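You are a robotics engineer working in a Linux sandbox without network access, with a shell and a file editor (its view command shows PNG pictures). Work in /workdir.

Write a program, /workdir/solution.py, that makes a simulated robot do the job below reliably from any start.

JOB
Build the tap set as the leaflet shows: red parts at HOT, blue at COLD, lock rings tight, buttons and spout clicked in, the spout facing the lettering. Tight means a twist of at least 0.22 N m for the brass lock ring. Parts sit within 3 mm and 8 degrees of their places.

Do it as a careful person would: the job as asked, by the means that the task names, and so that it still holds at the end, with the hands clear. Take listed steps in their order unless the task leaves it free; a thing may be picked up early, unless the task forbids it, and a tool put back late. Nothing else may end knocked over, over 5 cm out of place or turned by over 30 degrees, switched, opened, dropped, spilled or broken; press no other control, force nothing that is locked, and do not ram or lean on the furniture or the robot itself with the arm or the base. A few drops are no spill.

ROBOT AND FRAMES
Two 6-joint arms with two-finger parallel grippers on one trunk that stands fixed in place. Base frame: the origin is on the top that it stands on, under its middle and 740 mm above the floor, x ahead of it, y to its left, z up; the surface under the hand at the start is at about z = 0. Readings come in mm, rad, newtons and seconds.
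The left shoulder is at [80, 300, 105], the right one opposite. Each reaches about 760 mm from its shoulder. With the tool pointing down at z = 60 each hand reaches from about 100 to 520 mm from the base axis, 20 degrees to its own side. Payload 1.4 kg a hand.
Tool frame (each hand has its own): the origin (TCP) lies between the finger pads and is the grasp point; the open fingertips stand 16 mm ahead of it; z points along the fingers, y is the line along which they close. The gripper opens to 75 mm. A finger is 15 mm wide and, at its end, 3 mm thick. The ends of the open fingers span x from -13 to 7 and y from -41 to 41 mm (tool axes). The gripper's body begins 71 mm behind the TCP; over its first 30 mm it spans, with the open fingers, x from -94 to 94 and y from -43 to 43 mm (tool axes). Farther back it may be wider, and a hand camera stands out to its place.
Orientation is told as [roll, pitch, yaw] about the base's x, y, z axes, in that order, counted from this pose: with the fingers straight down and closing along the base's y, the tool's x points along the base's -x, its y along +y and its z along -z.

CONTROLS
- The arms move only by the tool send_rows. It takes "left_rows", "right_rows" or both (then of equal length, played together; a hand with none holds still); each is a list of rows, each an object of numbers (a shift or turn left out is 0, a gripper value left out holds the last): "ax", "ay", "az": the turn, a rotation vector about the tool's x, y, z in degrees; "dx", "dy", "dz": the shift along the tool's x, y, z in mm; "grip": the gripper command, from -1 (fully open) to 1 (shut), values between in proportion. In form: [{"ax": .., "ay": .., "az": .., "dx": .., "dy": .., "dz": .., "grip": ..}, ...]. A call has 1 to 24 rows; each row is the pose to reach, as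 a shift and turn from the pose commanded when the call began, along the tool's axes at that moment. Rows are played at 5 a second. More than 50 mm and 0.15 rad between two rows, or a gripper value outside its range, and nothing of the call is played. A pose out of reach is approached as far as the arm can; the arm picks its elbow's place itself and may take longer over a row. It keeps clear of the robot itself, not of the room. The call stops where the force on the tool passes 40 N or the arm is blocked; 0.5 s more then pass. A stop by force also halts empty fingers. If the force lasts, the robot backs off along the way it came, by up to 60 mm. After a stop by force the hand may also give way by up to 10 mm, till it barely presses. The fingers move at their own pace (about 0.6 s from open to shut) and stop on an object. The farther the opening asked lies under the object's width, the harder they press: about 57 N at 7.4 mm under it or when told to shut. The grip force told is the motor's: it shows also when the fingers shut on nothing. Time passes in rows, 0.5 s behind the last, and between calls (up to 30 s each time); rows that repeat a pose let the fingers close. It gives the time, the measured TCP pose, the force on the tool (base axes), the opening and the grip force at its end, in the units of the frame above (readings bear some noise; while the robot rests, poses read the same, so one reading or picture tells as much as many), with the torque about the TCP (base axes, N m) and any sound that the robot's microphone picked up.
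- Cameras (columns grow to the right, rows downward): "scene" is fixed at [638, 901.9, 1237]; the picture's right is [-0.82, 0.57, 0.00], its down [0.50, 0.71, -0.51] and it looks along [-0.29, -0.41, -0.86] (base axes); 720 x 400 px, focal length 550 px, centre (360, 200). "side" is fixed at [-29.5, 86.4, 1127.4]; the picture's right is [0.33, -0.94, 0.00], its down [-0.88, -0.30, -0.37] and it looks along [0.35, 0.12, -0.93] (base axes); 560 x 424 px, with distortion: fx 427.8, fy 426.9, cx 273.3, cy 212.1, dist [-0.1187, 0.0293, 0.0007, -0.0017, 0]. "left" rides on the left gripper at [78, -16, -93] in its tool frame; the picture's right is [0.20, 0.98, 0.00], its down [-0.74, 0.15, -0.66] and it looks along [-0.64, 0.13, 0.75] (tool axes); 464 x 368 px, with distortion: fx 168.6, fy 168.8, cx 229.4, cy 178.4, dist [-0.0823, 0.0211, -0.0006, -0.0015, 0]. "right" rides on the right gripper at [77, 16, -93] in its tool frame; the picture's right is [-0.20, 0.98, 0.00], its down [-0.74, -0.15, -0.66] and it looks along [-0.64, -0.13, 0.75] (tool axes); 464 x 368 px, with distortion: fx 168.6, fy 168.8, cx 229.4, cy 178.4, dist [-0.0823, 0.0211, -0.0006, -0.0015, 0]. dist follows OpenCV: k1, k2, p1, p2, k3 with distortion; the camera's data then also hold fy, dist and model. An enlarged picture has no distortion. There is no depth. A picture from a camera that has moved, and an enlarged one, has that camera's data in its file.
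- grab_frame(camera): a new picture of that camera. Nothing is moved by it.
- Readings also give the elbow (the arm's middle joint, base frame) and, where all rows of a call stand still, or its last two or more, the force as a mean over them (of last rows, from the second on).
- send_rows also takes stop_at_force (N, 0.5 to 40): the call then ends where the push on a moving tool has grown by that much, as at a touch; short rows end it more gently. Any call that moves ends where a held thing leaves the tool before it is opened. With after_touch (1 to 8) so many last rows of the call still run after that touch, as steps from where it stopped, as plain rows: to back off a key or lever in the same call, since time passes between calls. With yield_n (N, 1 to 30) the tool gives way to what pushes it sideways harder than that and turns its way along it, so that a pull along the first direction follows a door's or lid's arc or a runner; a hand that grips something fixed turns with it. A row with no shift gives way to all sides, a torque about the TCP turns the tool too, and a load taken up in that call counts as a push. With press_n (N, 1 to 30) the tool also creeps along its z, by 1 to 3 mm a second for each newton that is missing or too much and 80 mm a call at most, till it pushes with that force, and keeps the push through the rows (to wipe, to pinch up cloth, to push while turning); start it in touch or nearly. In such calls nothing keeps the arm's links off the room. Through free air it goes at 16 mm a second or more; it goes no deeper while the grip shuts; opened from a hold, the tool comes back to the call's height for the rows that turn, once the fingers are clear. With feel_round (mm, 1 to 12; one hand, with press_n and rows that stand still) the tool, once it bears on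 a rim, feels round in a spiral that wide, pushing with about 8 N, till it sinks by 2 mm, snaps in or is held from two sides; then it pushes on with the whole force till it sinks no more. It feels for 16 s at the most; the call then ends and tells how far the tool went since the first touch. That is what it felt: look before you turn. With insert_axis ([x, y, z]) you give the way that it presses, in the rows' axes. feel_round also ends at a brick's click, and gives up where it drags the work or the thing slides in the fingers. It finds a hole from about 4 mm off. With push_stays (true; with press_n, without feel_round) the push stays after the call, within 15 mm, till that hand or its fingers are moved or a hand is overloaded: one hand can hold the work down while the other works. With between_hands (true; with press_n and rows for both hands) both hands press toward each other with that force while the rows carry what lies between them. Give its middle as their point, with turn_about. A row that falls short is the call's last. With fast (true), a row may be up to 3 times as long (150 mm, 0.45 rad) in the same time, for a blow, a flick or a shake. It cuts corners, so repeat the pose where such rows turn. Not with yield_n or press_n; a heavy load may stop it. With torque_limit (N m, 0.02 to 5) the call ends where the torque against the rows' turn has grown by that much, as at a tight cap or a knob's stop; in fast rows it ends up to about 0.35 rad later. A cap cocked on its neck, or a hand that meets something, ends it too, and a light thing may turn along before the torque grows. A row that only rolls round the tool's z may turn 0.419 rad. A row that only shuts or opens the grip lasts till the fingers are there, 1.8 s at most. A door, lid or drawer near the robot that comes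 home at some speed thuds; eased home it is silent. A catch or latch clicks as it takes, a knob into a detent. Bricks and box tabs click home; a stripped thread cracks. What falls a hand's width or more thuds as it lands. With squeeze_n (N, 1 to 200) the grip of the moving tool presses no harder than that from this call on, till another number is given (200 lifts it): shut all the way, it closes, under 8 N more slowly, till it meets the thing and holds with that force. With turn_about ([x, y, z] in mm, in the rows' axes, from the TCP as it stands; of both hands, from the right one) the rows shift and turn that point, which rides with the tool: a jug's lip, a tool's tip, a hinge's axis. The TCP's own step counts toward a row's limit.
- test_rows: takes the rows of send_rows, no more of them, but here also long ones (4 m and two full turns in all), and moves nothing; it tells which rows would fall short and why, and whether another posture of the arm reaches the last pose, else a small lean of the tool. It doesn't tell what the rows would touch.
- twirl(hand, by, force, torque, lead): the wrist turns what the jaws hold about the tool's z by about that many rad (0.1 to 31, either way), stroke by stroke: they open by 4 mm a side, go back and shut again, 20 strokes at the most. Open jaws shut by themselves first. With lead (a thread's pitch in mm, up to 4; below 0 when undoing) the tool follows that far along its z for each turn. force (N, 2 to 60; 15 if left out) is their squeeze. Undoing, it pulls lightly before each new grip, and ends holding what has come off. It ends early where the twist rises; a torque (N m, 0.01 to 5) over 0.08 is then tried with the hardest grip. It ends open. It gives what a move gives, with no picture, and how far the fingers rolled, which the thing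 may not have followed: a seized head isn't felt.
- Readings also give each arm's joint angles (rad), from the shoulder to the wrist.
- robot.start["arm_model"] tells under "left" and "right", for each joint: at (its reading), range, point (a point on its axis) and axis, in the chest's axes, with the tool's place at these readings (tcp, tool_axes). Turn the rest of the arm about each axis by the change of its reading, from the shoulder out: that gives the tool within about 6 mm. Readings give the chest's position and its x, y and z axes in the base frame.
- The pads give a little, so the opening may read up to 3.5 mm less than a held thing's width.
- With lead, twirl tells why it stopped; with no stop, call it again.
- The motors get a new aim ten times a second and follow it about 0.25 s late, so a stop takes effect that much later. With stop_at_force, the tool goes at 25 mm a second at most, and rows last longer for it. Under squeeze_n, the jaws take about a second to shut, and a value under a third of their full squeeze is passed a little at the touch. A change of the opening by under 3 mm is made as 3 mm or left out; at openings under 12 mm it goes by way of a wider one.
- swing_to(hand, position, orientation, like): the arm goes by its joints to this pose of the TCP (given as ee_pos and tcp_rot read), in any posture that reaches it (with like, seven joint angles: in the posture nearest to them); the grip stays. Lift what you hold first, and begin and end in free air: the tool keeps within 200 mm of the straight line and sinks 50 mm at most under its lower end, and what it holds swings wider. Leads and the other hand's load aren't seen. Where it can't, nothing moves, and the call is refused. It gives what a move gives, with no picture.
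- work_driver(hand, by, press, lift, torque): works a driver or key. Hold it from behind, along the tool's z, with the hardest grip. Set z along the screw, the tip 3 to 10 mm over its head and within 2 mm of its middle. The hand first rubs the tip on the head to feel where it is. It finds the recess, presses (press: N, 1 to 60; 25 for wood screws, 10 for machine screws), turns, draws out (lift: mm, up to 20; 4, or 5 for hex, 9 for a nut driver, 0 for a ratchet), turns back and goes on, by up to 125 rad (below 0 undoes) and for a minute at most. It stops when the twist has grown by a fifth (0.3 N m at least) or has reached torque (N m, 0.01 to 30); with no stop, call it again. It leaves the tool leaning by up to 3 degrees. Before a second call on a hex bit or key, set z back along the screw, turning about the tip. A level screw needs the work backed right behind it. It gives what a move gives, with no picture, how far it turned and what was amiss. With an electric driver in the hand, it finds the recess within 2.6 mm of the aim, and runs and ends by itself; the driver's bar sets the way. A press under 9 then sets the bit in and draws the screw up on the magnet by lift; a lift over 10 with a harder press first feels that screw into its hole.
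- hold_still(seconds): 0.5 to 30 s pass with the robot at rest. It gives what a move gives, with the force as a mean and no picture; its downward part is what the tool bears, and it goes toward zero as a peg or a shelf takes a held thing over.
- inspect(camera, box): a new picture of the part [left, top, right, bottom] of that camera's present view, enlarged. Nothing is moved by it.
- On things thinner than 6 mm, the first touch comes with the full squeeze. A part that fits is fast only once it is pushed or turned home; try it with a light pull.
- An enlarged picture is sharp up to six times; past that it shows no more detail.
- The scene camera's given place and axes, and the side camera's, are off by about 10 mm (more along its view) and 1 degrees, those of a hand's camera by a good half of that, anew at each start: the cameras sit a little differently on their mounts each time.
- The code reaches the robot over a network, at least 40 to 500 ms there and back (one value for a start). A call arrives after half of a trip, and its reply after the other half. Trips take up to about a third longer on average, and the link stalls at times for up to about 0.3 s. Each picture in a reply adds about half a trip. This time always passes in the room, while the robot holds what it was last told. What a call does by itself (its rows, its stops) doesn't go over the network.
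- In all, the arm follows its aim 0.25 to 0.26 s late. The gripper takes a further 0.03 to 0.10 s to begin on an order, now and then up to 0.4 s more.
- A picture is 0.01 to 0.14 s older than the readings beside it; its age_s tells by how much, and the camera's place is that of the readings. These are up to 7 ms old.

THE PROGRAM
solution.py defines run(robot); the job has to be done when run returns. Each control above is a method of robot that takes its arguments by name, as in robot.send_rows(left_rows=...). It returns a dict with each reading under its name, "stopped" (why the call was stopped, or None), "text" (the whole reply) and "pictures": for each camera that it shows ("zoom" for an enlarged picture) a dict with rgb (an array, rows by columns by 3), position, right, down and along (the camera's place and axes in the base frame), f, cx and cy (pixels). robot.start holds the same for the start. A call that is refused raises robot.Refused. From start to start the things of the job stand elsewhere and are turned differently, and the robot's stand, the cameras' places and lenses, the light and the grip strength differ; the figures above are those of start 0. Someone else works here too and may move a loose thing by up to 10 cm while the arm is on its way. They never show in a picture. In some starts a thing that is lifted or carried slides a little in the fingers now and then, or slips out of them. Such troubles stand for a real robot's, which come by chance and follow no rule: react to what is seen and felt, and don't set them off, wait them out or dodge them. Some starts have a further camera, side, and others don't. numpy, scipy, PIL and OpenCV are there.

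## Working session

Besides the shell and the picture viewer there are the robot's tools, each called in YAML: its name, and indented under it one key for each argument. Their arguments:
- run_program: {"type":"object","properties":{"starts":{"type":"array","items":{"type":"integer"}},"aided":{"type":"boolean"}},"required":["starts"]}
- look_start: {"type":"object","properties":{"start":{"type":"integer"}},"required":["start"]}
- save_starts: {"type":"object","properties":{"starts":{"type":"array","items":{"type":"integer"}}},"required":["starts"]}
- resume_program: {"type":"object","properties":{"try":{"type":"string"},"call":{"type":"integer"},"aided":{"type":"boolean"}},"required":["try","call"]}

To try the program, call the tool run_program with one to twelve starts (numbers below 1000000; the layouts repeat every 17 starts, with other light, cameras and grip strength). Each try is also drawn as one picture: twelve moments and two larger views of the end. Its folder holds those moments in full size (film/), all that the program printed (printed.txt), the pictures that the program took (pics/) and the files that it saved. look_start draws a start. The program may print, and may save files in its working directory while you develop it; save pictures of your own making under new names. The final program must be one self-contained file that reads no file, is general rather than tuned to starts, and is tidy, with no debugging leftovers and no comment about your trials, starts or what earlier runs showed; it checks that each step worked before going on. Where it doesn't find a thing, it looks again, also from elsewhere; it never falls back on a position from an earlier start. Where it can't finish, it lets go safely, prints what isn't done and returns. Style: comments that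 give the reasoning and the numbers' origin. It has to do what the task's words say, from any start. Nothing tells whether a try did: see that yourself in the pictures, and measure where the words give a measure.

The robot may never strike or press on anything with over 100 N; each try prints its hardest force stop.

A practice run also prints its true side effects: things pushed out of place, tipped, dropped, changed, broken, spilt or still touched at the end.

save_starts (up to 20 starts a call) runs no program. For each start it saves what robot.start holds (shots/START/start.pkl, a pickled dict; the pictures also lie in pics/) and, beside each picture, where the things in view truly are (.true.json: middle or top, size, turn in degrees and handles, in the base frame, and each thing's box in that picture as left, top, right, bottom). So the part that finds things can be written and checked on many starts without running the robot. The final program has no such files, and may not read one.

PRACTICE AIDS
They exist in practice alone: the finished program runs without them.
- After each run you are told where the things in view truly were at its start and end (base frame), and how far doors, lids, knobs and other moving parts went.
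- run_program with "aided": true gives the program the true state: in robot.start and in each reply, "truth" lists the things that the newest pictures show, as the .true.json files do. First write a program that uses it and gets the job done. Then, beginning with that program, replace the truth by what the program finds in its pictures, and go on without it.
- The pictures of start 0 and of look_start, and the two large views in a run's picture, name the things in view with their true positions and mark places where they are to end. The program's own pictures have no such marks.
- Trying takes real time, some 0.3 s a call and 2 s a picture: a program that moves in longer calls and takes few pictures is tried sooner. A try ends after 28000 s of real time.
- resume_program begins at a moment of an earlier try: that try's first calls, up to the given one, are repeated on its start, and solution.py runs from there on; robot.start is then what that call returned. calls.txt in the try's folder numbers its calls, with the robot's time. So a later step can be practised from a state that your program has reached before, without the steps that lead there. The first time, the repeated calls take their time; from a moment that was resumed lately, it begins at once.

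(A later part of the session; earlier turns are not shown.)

```bash
cd /workdir && wc -l src/*.py dev/*.py && ls runs | tail -20 && cat dev/tumble.py && cat dev/full.py && cat dev/build.py
```

```text
   477 src/a_core.py
    99 src/b_shapes.py
   164 src/b_things.py
   181 src/c_fit.py
    51 src/d_colour.py
   118 src/e_room.py
    75 src/f_calib.py
   120 src/f_search.py
   238 src/g_bench.py
   276 src/h_find.py
   201 src/i_work.py
   329 src/j_fit.py
    38 dev/aided.py
     2 dev/build.py
    28 dev/bundle.py
    85 dev/cal1.py
    38 dev/cal2.py
    33 dev/cal3.py
    14 dev/cmp.py
    75 dev/devlog.py
    18 dev/draw.py
     4 dev/ed.py
    49 dev/exp.py
     4 dev/fake.py
    39 dev/feas.py
     8 dev/full.py
    16 dev/geo.py
    29 dev/geo2.py
    20 dev/geo3.py
    30 dev/kin.py
    24 dev/ld.py
    55 dev/lib0.py
    20 dev/lm.py
    25 dev/lm2.py
    86 dev/man.py
    17 dev/mont.py
    42 dev/parts0.py
    19 dev/s1.py
    21 dev/s2.py
     9 dev/s3.py
    14 dev/s4.py
    16 dev/s5.py
    53 dev/selfc.py
    20 dev/stuck.py
    23 dev/t1.py
    24 dev/t2.py
    18 dev/t3.py
    21 dev/t4.py
    30 dev/t5.py
    18 dev/t6.py
    20 dev/t7.py
    26 dev/t8.py
    16 dev/t9.py
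  2351 dev/tap.py
    45 dev/tumble.py
     9 dev/v1.py
    24 dev/v2.py
  5905 total
036_start10
036_start11
036_start14
036_start15
036_start4
037_start11
038_start11
039_start11
040_start1
040_start12
040_start15
040_start2
040_start3
040_start5
040_start6
040_start7
040_start8
041_start15
042_start14
042_start2
import sys; sys.path.insert(0,'/workdir/dev')
from devlog import *
class J(Dev,Fitter): pass
NAME={v:k for k,v in KIND.items()}
def truth(j,kind,near):
    out=[]
    for cam in (j.main.name,'scene'):
        out+=[t for t in j.link.call('grab_frame',camera=cam)['truth'] if t['name']==NAME[kind]]
        if out and min(norm(np.array(t['centre'])-near) for t in out)<60: break
    t=min(out,key=lambda t:norm(np.array(t['centre'])-near),default=None)
    return t and (t['centre'],'tilt',t['tilt'])
def tumble(j,kind,lo,hi):
    arm=j.main; R=np.random.default_rng(int(j.link.readings['clock']*10))
    th=j.fetch(kind,100.0); H=j.heights(arm)
    P=j.free_places(th,H)[:,:2,3]; P=P[(H.at(np.c_[P,0*P[:,0]],90)==0)&(norm(P-arm.base[:2],axis=1)<450)&(np.abs(P[:,1])<560)]
    n=40000; poses=shift(*P[R.integers(len(P),size=n)].T)@turn('z',R.uniform(0,360,n))@turn('x',R.uniform(lo,hi,n))@turn('z',R.uniform(0,360,n))
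    tools=poses@inv(arm.held); tools=shift(z=8-lowest(tools,hand_cloud(75)))@tools
    c=tools[:,2,3]+tightness(arm,tools); o=np.argsort(c)[:1500]; c=c[o]+j.pose_costs(arm,tools[o],75.,H)-angle(tools[o,:3,2],-UP); T=tools[o[c.argmin()]]
    j.travel(arm,shift(z=40)@T); arm.reach(T,3); j.log('DROP',kind.name,(arm.pose@arm.held)[:3,3],angle((arm.pose@arm.held)[:3,2],UP))
    th.pose,arm.load=kind.grounded(arm.pose@arm.held),None; arm.set_grip(75); arm.glide(line(arm.pose,shift(z=40)@arm.pose,9.))
    j.search_anew(th)
old=Finder.search_anew
def anew(j,th):
    old(j,th); ts=[t for t in j.things if t.kind is th.kind and not t.fitted]
    t=min(ts,key=lambda t:norm(t.middle-th.middle),default=None)
    j.log('TUMBLED',th.kind.name,t and t.middle.round(),t and angle(t.pose[:3,2],UP),'truth',truth(j,th.kind,(t or th).middle),'from',th.middle.round())
    for o in ts:
        if o is not t: o.fitted=True
Finder.search_anew=anew
@guarded
def run(robot):
    j=J(robot); j.begin(); j.search(14); j.note('map',None,None,None)
    for kind,lo,hi in PLAN:
        try:
            tumble(j,kind,lo,hi)
            th=j.fetch(kind,100.0); j.log('RESULT',kind.name,'in hand tilt',angle((j.main.pose@j.main.held)[:3,2],UP),truth(j,kind,j.main.pose[:3,3]))
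            j.put_aside(j.main)
        except Trouble as t:
            j.log('TROUBLE',t)
            try:
                d=j.free_hand(100.)
                if d: j.find_again(d,100.)
            except Trouble as t: j.log('TROUBLE2',t)
    print('END',file=LOG)
PLAN=[(RED_BUTTON,150,175),(RING,140,175),(COLLAR,120,170),(BELL,100,140),(HANDLE,130,170),(BLUE_VALVE,40,70),(BLUE_BUTTON,80,110)]
import sys; sys.path.insert(0,'/workdir/dev')
from devlog import *
import tap
class J(Dev,Fitter): pass
tap.Fitter=J
@guarded
def run(robot):
    tap.run(robot); print('END',time.process_time(),file=LOG)
import glob
open('/workdir/dev/tap.py','w').write('\n\n'.join(open(f).read() for f in sorted(glob.glob('/workdir/src/*.py'))))
```

```bash
cd /workdir && cat src/a_core.py
```

```text
import collections
import contextlib
import functools
import itertools

import cv2
import numpy as np
from scipy.optimize import least_squares
from scipy.spatial.transform import Rotation

# ----------------------------------------------------------------------------------------------
# Poses: 4 x 4 matrices, in mm. Most helpers also take stacks of them.
# ----------------------------------------------------------------------------------------------

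DOWN = np.diag([-1.0, 1.0, -1.0, 1.0])      # the tool at roll = pitch = yaw = 0


def shift(x=0.0, y=0.0, z=0.0):
    x, y, z = np.broadcast_arrays(x, y, z)
    T = np.tile(np.eye(4), x.shape + (1, 1))
    T[..., 0, 3], T[..., 1, 3], T[..., 2, 3] = x, y, z
    return T


def turn(axis, degrees):
    a = np.radians(degrees)
    i, j = {'x': (1, 2), 'y': (2, 0), 'z': (0, 1)}[axis]
    T = np.tile(np.eye(4), np.shape(a) + (1, 1))
    T[..., i, i] = T[..., j, j] = np.cos(a)
    T[..., j, i], T[..., i, j] = np.sin(a), -np.sin(a)
    return T


def step(v):
    """The pose for a shift v[:3] in mm and a rotation vector v[3:] in degrees."""
    v = np.asarray(v, float)
    T = shift(v[..., 0], v[..., 1], v[..., 2])
    T[..., :3, :3] = Rotation.from_rotvec(v[..., 3:].reshape(-1, 3), degrees=True).as_matrix().reshape(v.shape[:-1] + (3, 3))
    return T


def gap(A, B):
    """The step that leads from A to B, along A's axes."""
    D = inv(A) @ B
    return np.concatenate([D[..., :3, 3], Rotation.from_matrix(D[..., :3, :3]).as_rotvec(degrees=True)], axis=-1)


def lever(B):
    """The matrix that turns a small step of a pose A into the step of the pose A @ B."""
    return np.array([gap(B, step(v) @ B) for v in 0.01 * np.eye(6)]).T / 0.01


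def carry(T, points):
    return np.asarray(points, float) @ np.swapaxes(T[..., :3, :3], -1, -2) + (
        T[..., None, :3, 3] if T.ndim > 2 else T[:3, 3])


def lowest(T, points):
    """The height of the lowest of these points in each pose."""
    return np.min(T[..., 2, :3] @ points.T, axis=-1) + T[..., 2, 3]


def unit(v):
    return v / (norm(v, axis=-1, keepdims=True) + 1e-12)


def heading(v):
    return np.degrees(np.arctan2(v[..., 1], v[..., 0]))


def wrap(degrees, period=360.0):
    return (degrees + period / 2) % period - period / 2


def angle(a, b):
    return np.degrees(np.arccos(np.clip(np.sum(unit(a) * unit(b), axis=-1), -1, 1)))


def off_line(points, a, b):
    """How far points are from the line between a and b."""
    shares = np.sum((points - a) * (b - a), axis=-1, keepdims=True) / np.sum((b - a) ** 2, axis=-1, keepdims=True)
    return norm(points - a - np.clip(shares, 0, 1) * (b - a), axis=-1)


def line(A, B, stride=25.0, twist=6.0):
    """Poses on the straight way from A (left out) to B, at most stride mm or twist degrees apart."""
    d = gap(A, B)
    n = int(max(1, np.ceil(norm(d[:3]) / stride), np.ceil(norm(d[3:]) / twist)))
    return np.array([A @ step(d * k / n) for k in range(1, n + 1)])


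def tool_at(point, facing, lean=0.0):
    """The tool with its fingers leaning from straight down toward the heading 'facing'."""
    point = np.asarray(point, float)
    return shift(*np.moveaxis(point, -1, 0)) @ turn('z', facing) @ turn('y', -np.asarray(lean)) @ DOWN


inv = np.linalg.inv
norm = np.linalg.norm
UP = np.array([0.0, 0.0, 1.0])


class Trouble(Exception):
    """A step did not work; the text says what was seen or felt."""


class Stopped(Trouble):
    """The robot ended a move early."""


# ----------------------------------------------------------------------------------------------
# Pictures
# ----------------------------------------------------------------------------------------------

def camera_pose(picture):
    T = shift(*picture['position'])
    T[:3, :3] = Rotation.from_matrix(np.c_[picture['right'], picture['down'], picture['along']]).as_matrix()
    return T


class View:
    """A picture. That of a hand's camera keeps the arm's reading, so its place follows the calibration."""

    def __init__(self, picture, arm=None):
        self.rgb = picture['rgb']
        self.size = np.array(self.rgb.shape[1::-1])
        self.focal = np.array([picture['f'], picture.get('fy', picture['f'])])
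        self.centre = np.array([picture['cx'], picture['cy']])
        self.dist = np.array(picture.get('dist', np.zeros(5)), float)
        self.arm, self.pose = arm, camera_pose(picture)
        if arm:
            self.read = self.pose @ inv(arm.told_mount)
            self.opening = arm.opening
            self.update()

    def update(self):
        self.hand = self.arm.true_pose(self.read)
        self.pose = self.hand @ self.arm.mount

    @property
    def eye(self):
        return self.pose[:3, 3]

    def project(self, points):
        """Pixels of points in the base frame; far outside the picture for those out of view."""
        X = (points - self.eye) @ self.pose[:3, :3]
        xy = X[..., :2] / np.maximum(X[..., 2:], 1e-3)
        r2 = np.sum(xy * xy, axis=-1, keepdims=True)
        xy = np.where(r2 < 6.0, xy, 50.0)       # the lens formula folds back beyond the field of view
        if self.dist.any():
            k1, k2, p1, p2, k3 = self.dist
            r2, x, y = np.minimum(r2, 6.0), xy[..., :1], xy[..., 1:]
            xy = xy * (1 + r2 * (k1 + r2 * (k2 + r2 * k3))) + np.concatenate(
                [2 * p1 * x * y + p2 * (r2 + 2 * x * x), p1 * (r2 + 2 * y * y) + 2 * p2 * x * y], axis=-1)
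        return xy * self.focal + self.centre

    def inside(self, pixels, border=3):
        return np.all((pixels >= border) & (pixels <= self.size - 1 - border), axis=-1)

    def rays(self, pixels):
        pixels = np.asarray(pixels, float)
        xy = ((pixels - self.centre) / self.focal).reshape(-1, 1, 2)
        if self.dist.any():
            xy = cv2.undistortPointsIter(xy, np.eye(3), self.dist, None, None, (cv2.TERM_CRITERIA_COUNT, 20, 0))
        d = np.c_[xy.reshape(-1, 2), np.ones(len(xy))] @ self.pose[:3, :3].T
        return unit(d).reshape(pixels.shape[:-1] + (3,))

    def on_ray(self, rays, z):
        return self.eye + rays * ((z - self.eye[2]) / np.minimum(rays[..., 2], -1e-3))[..., None]

    def at_height(self, pixels, z):
        return self.on_ray(self.rays(pixels), z)

    def own(self):
        """The hand's own parts in this view, as (shape, pose)."""
        return hand_parts(self.hand, self.opening)

    def scale(self, point):
        """Pixels a millimetre at this point."""
        return self.focal[0] / max((point - self.eye) @ self.pose[:3, 2], 10.0)


# ----------------------------------------------------------------------------------------------
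# The arms
# ----------------------------------------------------------------------------------------------

# Measured on the arms: how far each joint trails its aim (degrees, at a reach of 200 mm), and its stiffness (N m a degree).
FRICTION = np.array([0.2, 0.33, 0.25, 0.28, 0.25, 0.25])
STIFFNESS = np.radians([80, 80, 80, 10, 10, 10])


def as_row(values):
    return dict(zip(('dx', 'dy', 'dz', 'ax', 'ay', 'az'), map(float, values)))


class Link:
    """The robot, with the newest of all its readings and all sounds that it has heard."""

    def __init__(self, robot):
        self.robot, self.readings, self.sounds = robot, dict(robot.start), ''

    def call(self, control, **arguments):
        try:
            reply = getattr(self.robot, control)(**arguments)
        except self.robot.Refused as refusal:
            raise Trouble('%s is refused: %s' % (control, refusal))
        self.readings.update(reply)
        self.sounds += ' %s' % reply['heard'] if reply.get('heard') else ''
        return reply

    @property
    def clicked(self):
        """Whether a catch has snapped in and has not popped out since."""
        return self.sounds.rfind('snap') > self.sounds.rfind('pop')


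class Arm:
    """Kinematics, calibration and moves of one arm. Poses are true ones unless they are called 'read'.

    Joint angles, in degrees, are: heading, shoulder, elbow, wrist pitch, wrist swing, wrist roll.
    """

    def __init__(self, link, name):
        self.link, self.name = link, name
        start = link.robot.start
        model = start['arm_model'][name]
        used = [i for i, (low, high) in enumerate(model['range']) if high > low]
        points = np.array(model['point'])[used] + start['chest position']
        axes = unit(np.array(model['axis'])[used])
        tool = shift(*(np.array(model['tcp']) + start['chest position']))
        tool[:3, :3] = Rotation.from_matrix(np.array(model['tool_axes']).T).as_matrix()
        # The last two axes meet in the wrist's centre, so the joints can be solved in closed form.
        wrist = points[4] + axes[4] * ((points[5] - points[4]) @ axes[4])
        self.base = np.r_[points[0][:2], points[1][2]]
        self.shoulder = norm(points[1] - self.base)
        self.links = [norm(points[2] - points[1]), norm(points[3] - points[2]), norm(wrist - points[3])]
        self.wrist = carry(inv(tool), wrist)
        at = self.joints(tool)
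        sense = np.sign(np.sum(self.chain(at)[2] * axes, axis=1))
        room = np.degrees(np.array(model['range'])[used] - np.array(model['at'])[used, None])
        self.limits = np.sort(at[:, None] + sense[:, None] * room, axis=1)
        self.side = np.sign(self.base[1])
        self.first, self.command, self.sag = self.read, self.read, np.zeros(6)
        self.load = self.held = None      # the thing in the fingers, and its pose in the tool's frame
        self.neighbour = self.skeleton(self.read) * [1, -1, 1]      # the other arm's, as it waits
        self.told_mount = inv(self.read) @ camera_pose(start['pictures'][name])
        self.set_errors(np.zeros(21))

    # -- kinematics

    def chain(self, q):
        """The tool's pose, and a point on each joint's axis and that axis."""
        q = np.moveaxis(np.asarray(q, float), -1, 0)
        frames = [shift(*self.base) @ turn('z', q[0])]
        frames.append(frames[-1] @ shift(x=self.shoulder) @ turn('y', q[1]))
        frames.append(frames[-1] @ shift(z=self.links[0]) @ turn('y', q[2]))
        frames.append(frames[-1] @ shift(z=self.links[1]) @ turn('y', q[3]))
        frames.append(frames[-1] @ shift(z=self.links[2]) @ turn('x', q[4]))
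        frames.append(frames[-1] @ turn('z', q[5]))
        points = np.stack([f[..., :3, 3] for f in frames], axis=-2)
        axes = np.stack([f[..., :3, k] for f, k in zip(frames, (2, 1, 1, 1, 0, 2))], axis=-2)
        return frames[-1] @ shift(*-self.wrist), points, axes

    def joints(self, T):
        """The joint angles for a pose, elbow up; beyond the arm's length, those of the arm stretched toward it."""
        centre = T[..., :3, :3] @ self.wrist + T[..., :3, 3] - self.base
        first = heading(centre)
        R = turn('z', -first) @ T
        pitch = np.arctan2(R[..., 0, 2], R[..., 2, 2]) % (2 * np.pi)
        swing = -np.arcsin(np.clip(R[..., 1, 2], -1, 1))
        roll = np.arctan2(R[..., 1, 0], R[..., 1, 1])
        upper, fore, hand = self.links
        out = norm(centre[..., :2], axis=-1) - self.shoulder - hand * np.sin(pitch)
        high = centre[..., 2] - hand * np.cos(pitch)
        elbow = np.arccos(np.clip((out ** 2 + high ** 2 - upper ** 2 - fore ** 2) / (2 * upper * fore), -1, 1))
        shoulder = np.arctan2(out, high) - np.arctan2(fore * np.sin(elbow), upper + fore * np.cos(elbow))
        rest = np.degrees([shoulder, elbow, pitch - shoulder - elbow, swing, roll])
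        return np.stack([first, *rest], axis=-1)

    def skeleton(self, T):
        """The foot's lower end, the shoulder, the elbow, the wrist's two joints and the TCP."""
        points = self.chain(self.joints(T))[1]
        points[..., 0, 2], points[..., 5, :] = 0, T[..., :3, 3]
        return points

    def room(self, T):
        """Degrees that the motor nearest to its end has left in this true pose. An elbow bent by under 24
        degrees counts as at its end, since the arm then swings instead of coming to rest. Also counted, in
        like measure, is the room before the robot refuses: it keeps a point behind the camera some 85 mm from
        the upper arm's axis and from the foot's, and keeps its arms apart."""
        q = self.motors(T)
        foot, shoulder, elbow = np.moveaxis(self.skeleton(T)[..., :3, :], -2, 0)
        folded = np.minimum(*(off_line((T @ shift(41, 0, -117))[..., :3, 3], shoulder, end) for end in (foot, elbow)))
        ends = np.minimum(q - self.limits[:, 0], self.limits[:, 1] - q).min(axis=-1)
        return np.min([ends, 0.7 * (q[..., 2] - 24), 0.6 * (folded - 80), 0.25 * (self.apart(T) - 85)], axis=0)

    def apart(self, T):
        """How far the hand stays from the other arm's axes. As test_rows tells, the robot wants 90 to 130 mm."""
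        points = carry(T, [(-60, 0, -90), (78, 0, -93), (0, 0, -40), self.wrist])
        return np.min([off_line(points, a, b) + [0, 0, 20, -25] for a, b in zip(self.neighbour[:-1], self.neighbour[1:])], axis=(0, -1))

    def friction(self, q):
        """The shoulder's friction grows with the weight's lever; that of the other joints hardly changes."""
        reach = norm(self.chain(q)[0][:2, 3] - self.base[:2])
        return FRICTION * [1, max(reach / 200, 1), 1, 1, 1, 1]

    # -- calibration

    def set_errors(self, errors):
        """Six of the camera's mount, the six motors' zeros, the give of four joints, five of the arm's foot."""
        self.errors = errors
        self.mount = self.told_mount @ step(errors[:6])
        self.foot = shift(*self.base[:2]) @ step(np.r_[errors[16:], 0]) @ shift(*-self.base[:2])

    def joint_errors(self, q):
        # A joint gives in proportion to the weight's lever about it. The masses (kg) of upper arm,
        # forearm, wrist and gripper are rough: their scale goes into the fitted give (degrees a N m).
        tool, points, axes = self.chain(q)
        masses = ((1.2, (points[..., 1, :] + points[..., 2, :]) / 2, 2), (1.0, (points[..., 2, :] + points[..., 3, :]) / 2, 3),
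                  (0.4, points[..., 4, :], 4), (0.9, points[..., 5, :] + 70 * tool[..., :3, 2], 6))
        torque = np.zeros(np.shape(q))
        for kg, centre, carried_by in masses:
            lever = np.cross(centre[..., None, :] - points, -UP)
            torque += kg * 9.81e-3 * np.sum(lever * axes, axis=-1) * (np.arange(6) < carried_by)
        return self.errors[6:12] + np.r_[0, self.errors[12:16], 0] * torque

    def true_pose(self, read):
        q = self.joints(read)
        return self.foot @ self.chain(q + self.joint_errors(q))[0]

    def motors(self, true):
        """The angles that the motors read in this true pose."""
        q = self.joints(inv(self.foot) @ true)
        return q - self.joint_errors(q - self.joint_errors(q))

    # -- readings

    @property
    def read(self):
        readings = self.link.readings
        T = shift(*readings[self.name + '_ee_pos'])
        T[:3, :3] = Rotation.from_euler('xyz', readings[self.name + '_tcp_rot']).as_matrix()
        return T @ DOWN

    @property
    def pose(self):
        return self.true_pose(self.read)

    @property
    def opening(self):
        return self.link.readings[self.name + '_opening']

    def lens(self, pose=None):
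        """A view for working out pixels only: that of the camera with the hand in this pose."""
        view = View(self.link.robot.start['pictures'][self.name])
        view.pose = (self.pose if pose is None else pose) @ self.mount
        return view

    def look(self):
        return View(self.link.call('grab_frame', camera=self.name)['pictures'][self.name], self)

    def zoom(self, box):
        reply = self.link.call('inspect', camera=self.name, box=[int(round(v)) for v in np.clip(box, 0, np.tile(self.lens().size, 2))])
        return View(reply['pictures']['zoom'], self)

    # -- moves

    def play(self, goals, rest=0, **options):
        """Command these read poses, in as many rows as they need, and rest some rows at the last."""
        reads = [self.command]
        for T in goals:
            reads.extend(line(reads[-1], T, 45.0, 8.2))      # a row may be 50 mm and 8.6 degrees long
        reads += reads[-1:] * rest
        part, later = reads[1:25], reads[25:]
        reply = self.link.call('send_rows', **{self.name + '_rows': [as_row(gap(self.command, T)) for T in part]}, **options)
        self.command = part[-1]
        if reply['stopped']:
            self.anchor()
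            raise Stopped('the %s arm stopped: %s' % (self.name, reply['stopped']))
        if any('out of reach' in key for key in reply):      # by a little, or only on the way, this does no harm
            self.anchor()
            if norm(gap(self.read, part[-1])[:3]) > (60 if later else 12):
                raise Stopped('the %s arm cannot get there' % self.name)
        if later:
            self.play(later, **options)

    def allows(self, poses):
        """Whether the robot would let the hand go through these true poses: it knows its own body best."""
        reads = self.chain(self.motors(np.asarray(poses)))[0][::-(len(poses) // 25 + 1)][::-1]
        return 'fall short' not in self.link.robot.test_rows(**{self.name + '_rows': [as_row(gap(self.command, T)) for T in reads]})['text']

    def may_work_at(self, poses):
        """Whether the hand may come from above and go through these true poses, even a little nearer to the
        nearer foot: by 5 mm to its own, by 10 mm to the other, where the arm sways more."""
        own, other = ((foot - poses[0][:3, 3]) * [1, 1, 0] for foot in (self.base, self.neighbour[0]))
        poses = shift(*5 * unit(own) if norm(own) < norm(other) else 10 * unit(other)) @ np.asarray(poses)
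        first = self.joints(poses[0])
        above = self.chain(np.r_[first[0], -10, 95, 75, first[4:]])[0]
        way = [*self.joint_way(self.pose, above, 150)[::-3][::-1], *self.joint_way(above, poses[0], 60)[::-2][::-1], *poses[1:]]
        return self.allows(way[-24:])

    def aim(self, angles, **options):
        limited = np.clip(angles, *(self.limits + [0.5, -0.5]).T)
        self.play(self.chain(limited)[0], **options)

    def follow(self, poses, rest=2):
        """Go through true poses, then let the soft joints come to rest for some rows."""
        self.aim(self.motors(np.asarray(poses)) + self.sag, rest=rest)

    def settle(self, goal, within=0.8, tries=3):
        """Come to rest close to a true pose, in free air. A sway that dies away leaves each joint in
        the middle of its friction; what is left then is the arm's sag, which later aims allow for."""
        q = self.motors(goal)
        sways = np.multiply.outer([1, -0.85, 0.7, -0.55, 0.4, -0.25, 0, 0], 2.2 * self.friction(q))
        for _ in range(tries):
            self.aim(q + self.sag + sways)
            self.sag = np.clip(self.sag + 0.6 * (q - self.joints(self.read)), -1.5, 1.5)
            if norm(gap(self.pose, goal)[:3]) < within:
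                break

    def glide(self, poses, push=0.0, point=None, **options):
        """Follow true poses closely: each joint is aimed ahead by its friction. With a push (N, straight
        down through the point) each is also aimed as far beyond as that force will bend it back."""
        q = self.motors(np.asarray(poses))
        ahead = self.friction(q[-1]) * np.tanh(np.diff(q, axis=0, prepend=[self.joints(self.read)]) / 0.15)
        tool, points, axes = self.chain(q[-1])
        at = tool[:3, 3] if point is None else carry(inv(self.foot), point)
        bend = np.sum(np.cross(at - points, -UP) * axes, axis=-1) / 1000 / STIFFNESS
        aims = q + self.sag + ahead + np.multiply.outer(np.broadcast_to(push, len(q)), bend)
        return self.aim([*aims, aims[-1]], **options)

    def reach(self, goal, within=0.9):
        """Go straight to a true pose near things, where there is no room to sway."""
        self.glide(line(self.pose, goal, 8.0, 4.0))
        for _ in range(4):
            if not within < norm(gap(self.pose, goal)[:3]) < 10:      # farther off, something is in the way
                break
            self.sag = np.clip(self.sag + 0.3 * (self.motors(goal) - self.joints(self.read)), -1.5, 1.5)
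            self.glide([goal])

    def anchor(self):
        """Make the commanded pose known again after a stop, by commanding the pose that is read."""
        readings, read = self.link.readings, self.read
        with contextlib.suppress(Trouble):
            self.link.call('swing_to', hand=self.name, position=readings[self.name + '_ee_pos'],
                           orientation=readings[self.name + '_tcp_rot'], like=readings[self.name + '_joint angles'])
        self.command = read

    def joint_way(self, A, B, stride=35.0):
        """Poses from A to B with all joints turning evenly, which stays within their ranges."""
        a, b = self.joints(A), self.joints(B)
        coarse = self.chain(np.linspace(a, b, 6))[0]
        length = sum(max(norm(d[:3]) / stride, norm(d[3:]) / 7.0) for d in map(gap, coarse[:-1], coarse[1:]))
        return self.chain(np.linspace(a, b, int(length) + 2)[1:])[0]

    def set_grip(self, opening, **options):
        row = {'grip': float(np.clip(1 - 2 * opening / 75.0, -1, 1))}
        return self.link.call('send_rows', **{self.name + '_rows': [row, row]}, **options)

    def around(self, facing, reach, z, lean, roll=0.0):
        """A pose given from this arm's base; headings count toward the arm's own side."""
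        a = np.radians(facing * self.side)
        point = np.stack([self.base[0] + reach * np.cos(a), self.base[1] + reach * np.sin(a), z + 0 * a], axis=-1)
        return tool_at(point, facing * self.side, lean) @ turn('z', roll)

    def bones(self, poses):
        """Points on the axes of the forearm and of the upper arm's far half, with the hand in these poses."""
        shares = np.array([0.5, 0.75, 1, 1.2, 1.4, 1.6, 1.8, 2])
        return np.maximum(1 - np.abs(shares[:, None] - np.arange(3)), 0) @ self.chain(self.joints(poses))[1][..., 1:4, :]

    def limbs(self, pose):
        """The upper arm and the forearm with the hand in this pose, as (shape, pose)."""
        _, points, axes = self.chain(self.joints(pose))
        ways = unit(points[2:4] - points[1:3])
        frames = shift(*points[1:3].T)
        frames[:, :3, :3] = np.stack([np.cross(axes[1:3], ways), axes[1:3], ways], axis=-1)
        return [(LIMB, frame) for frame in frames]
```

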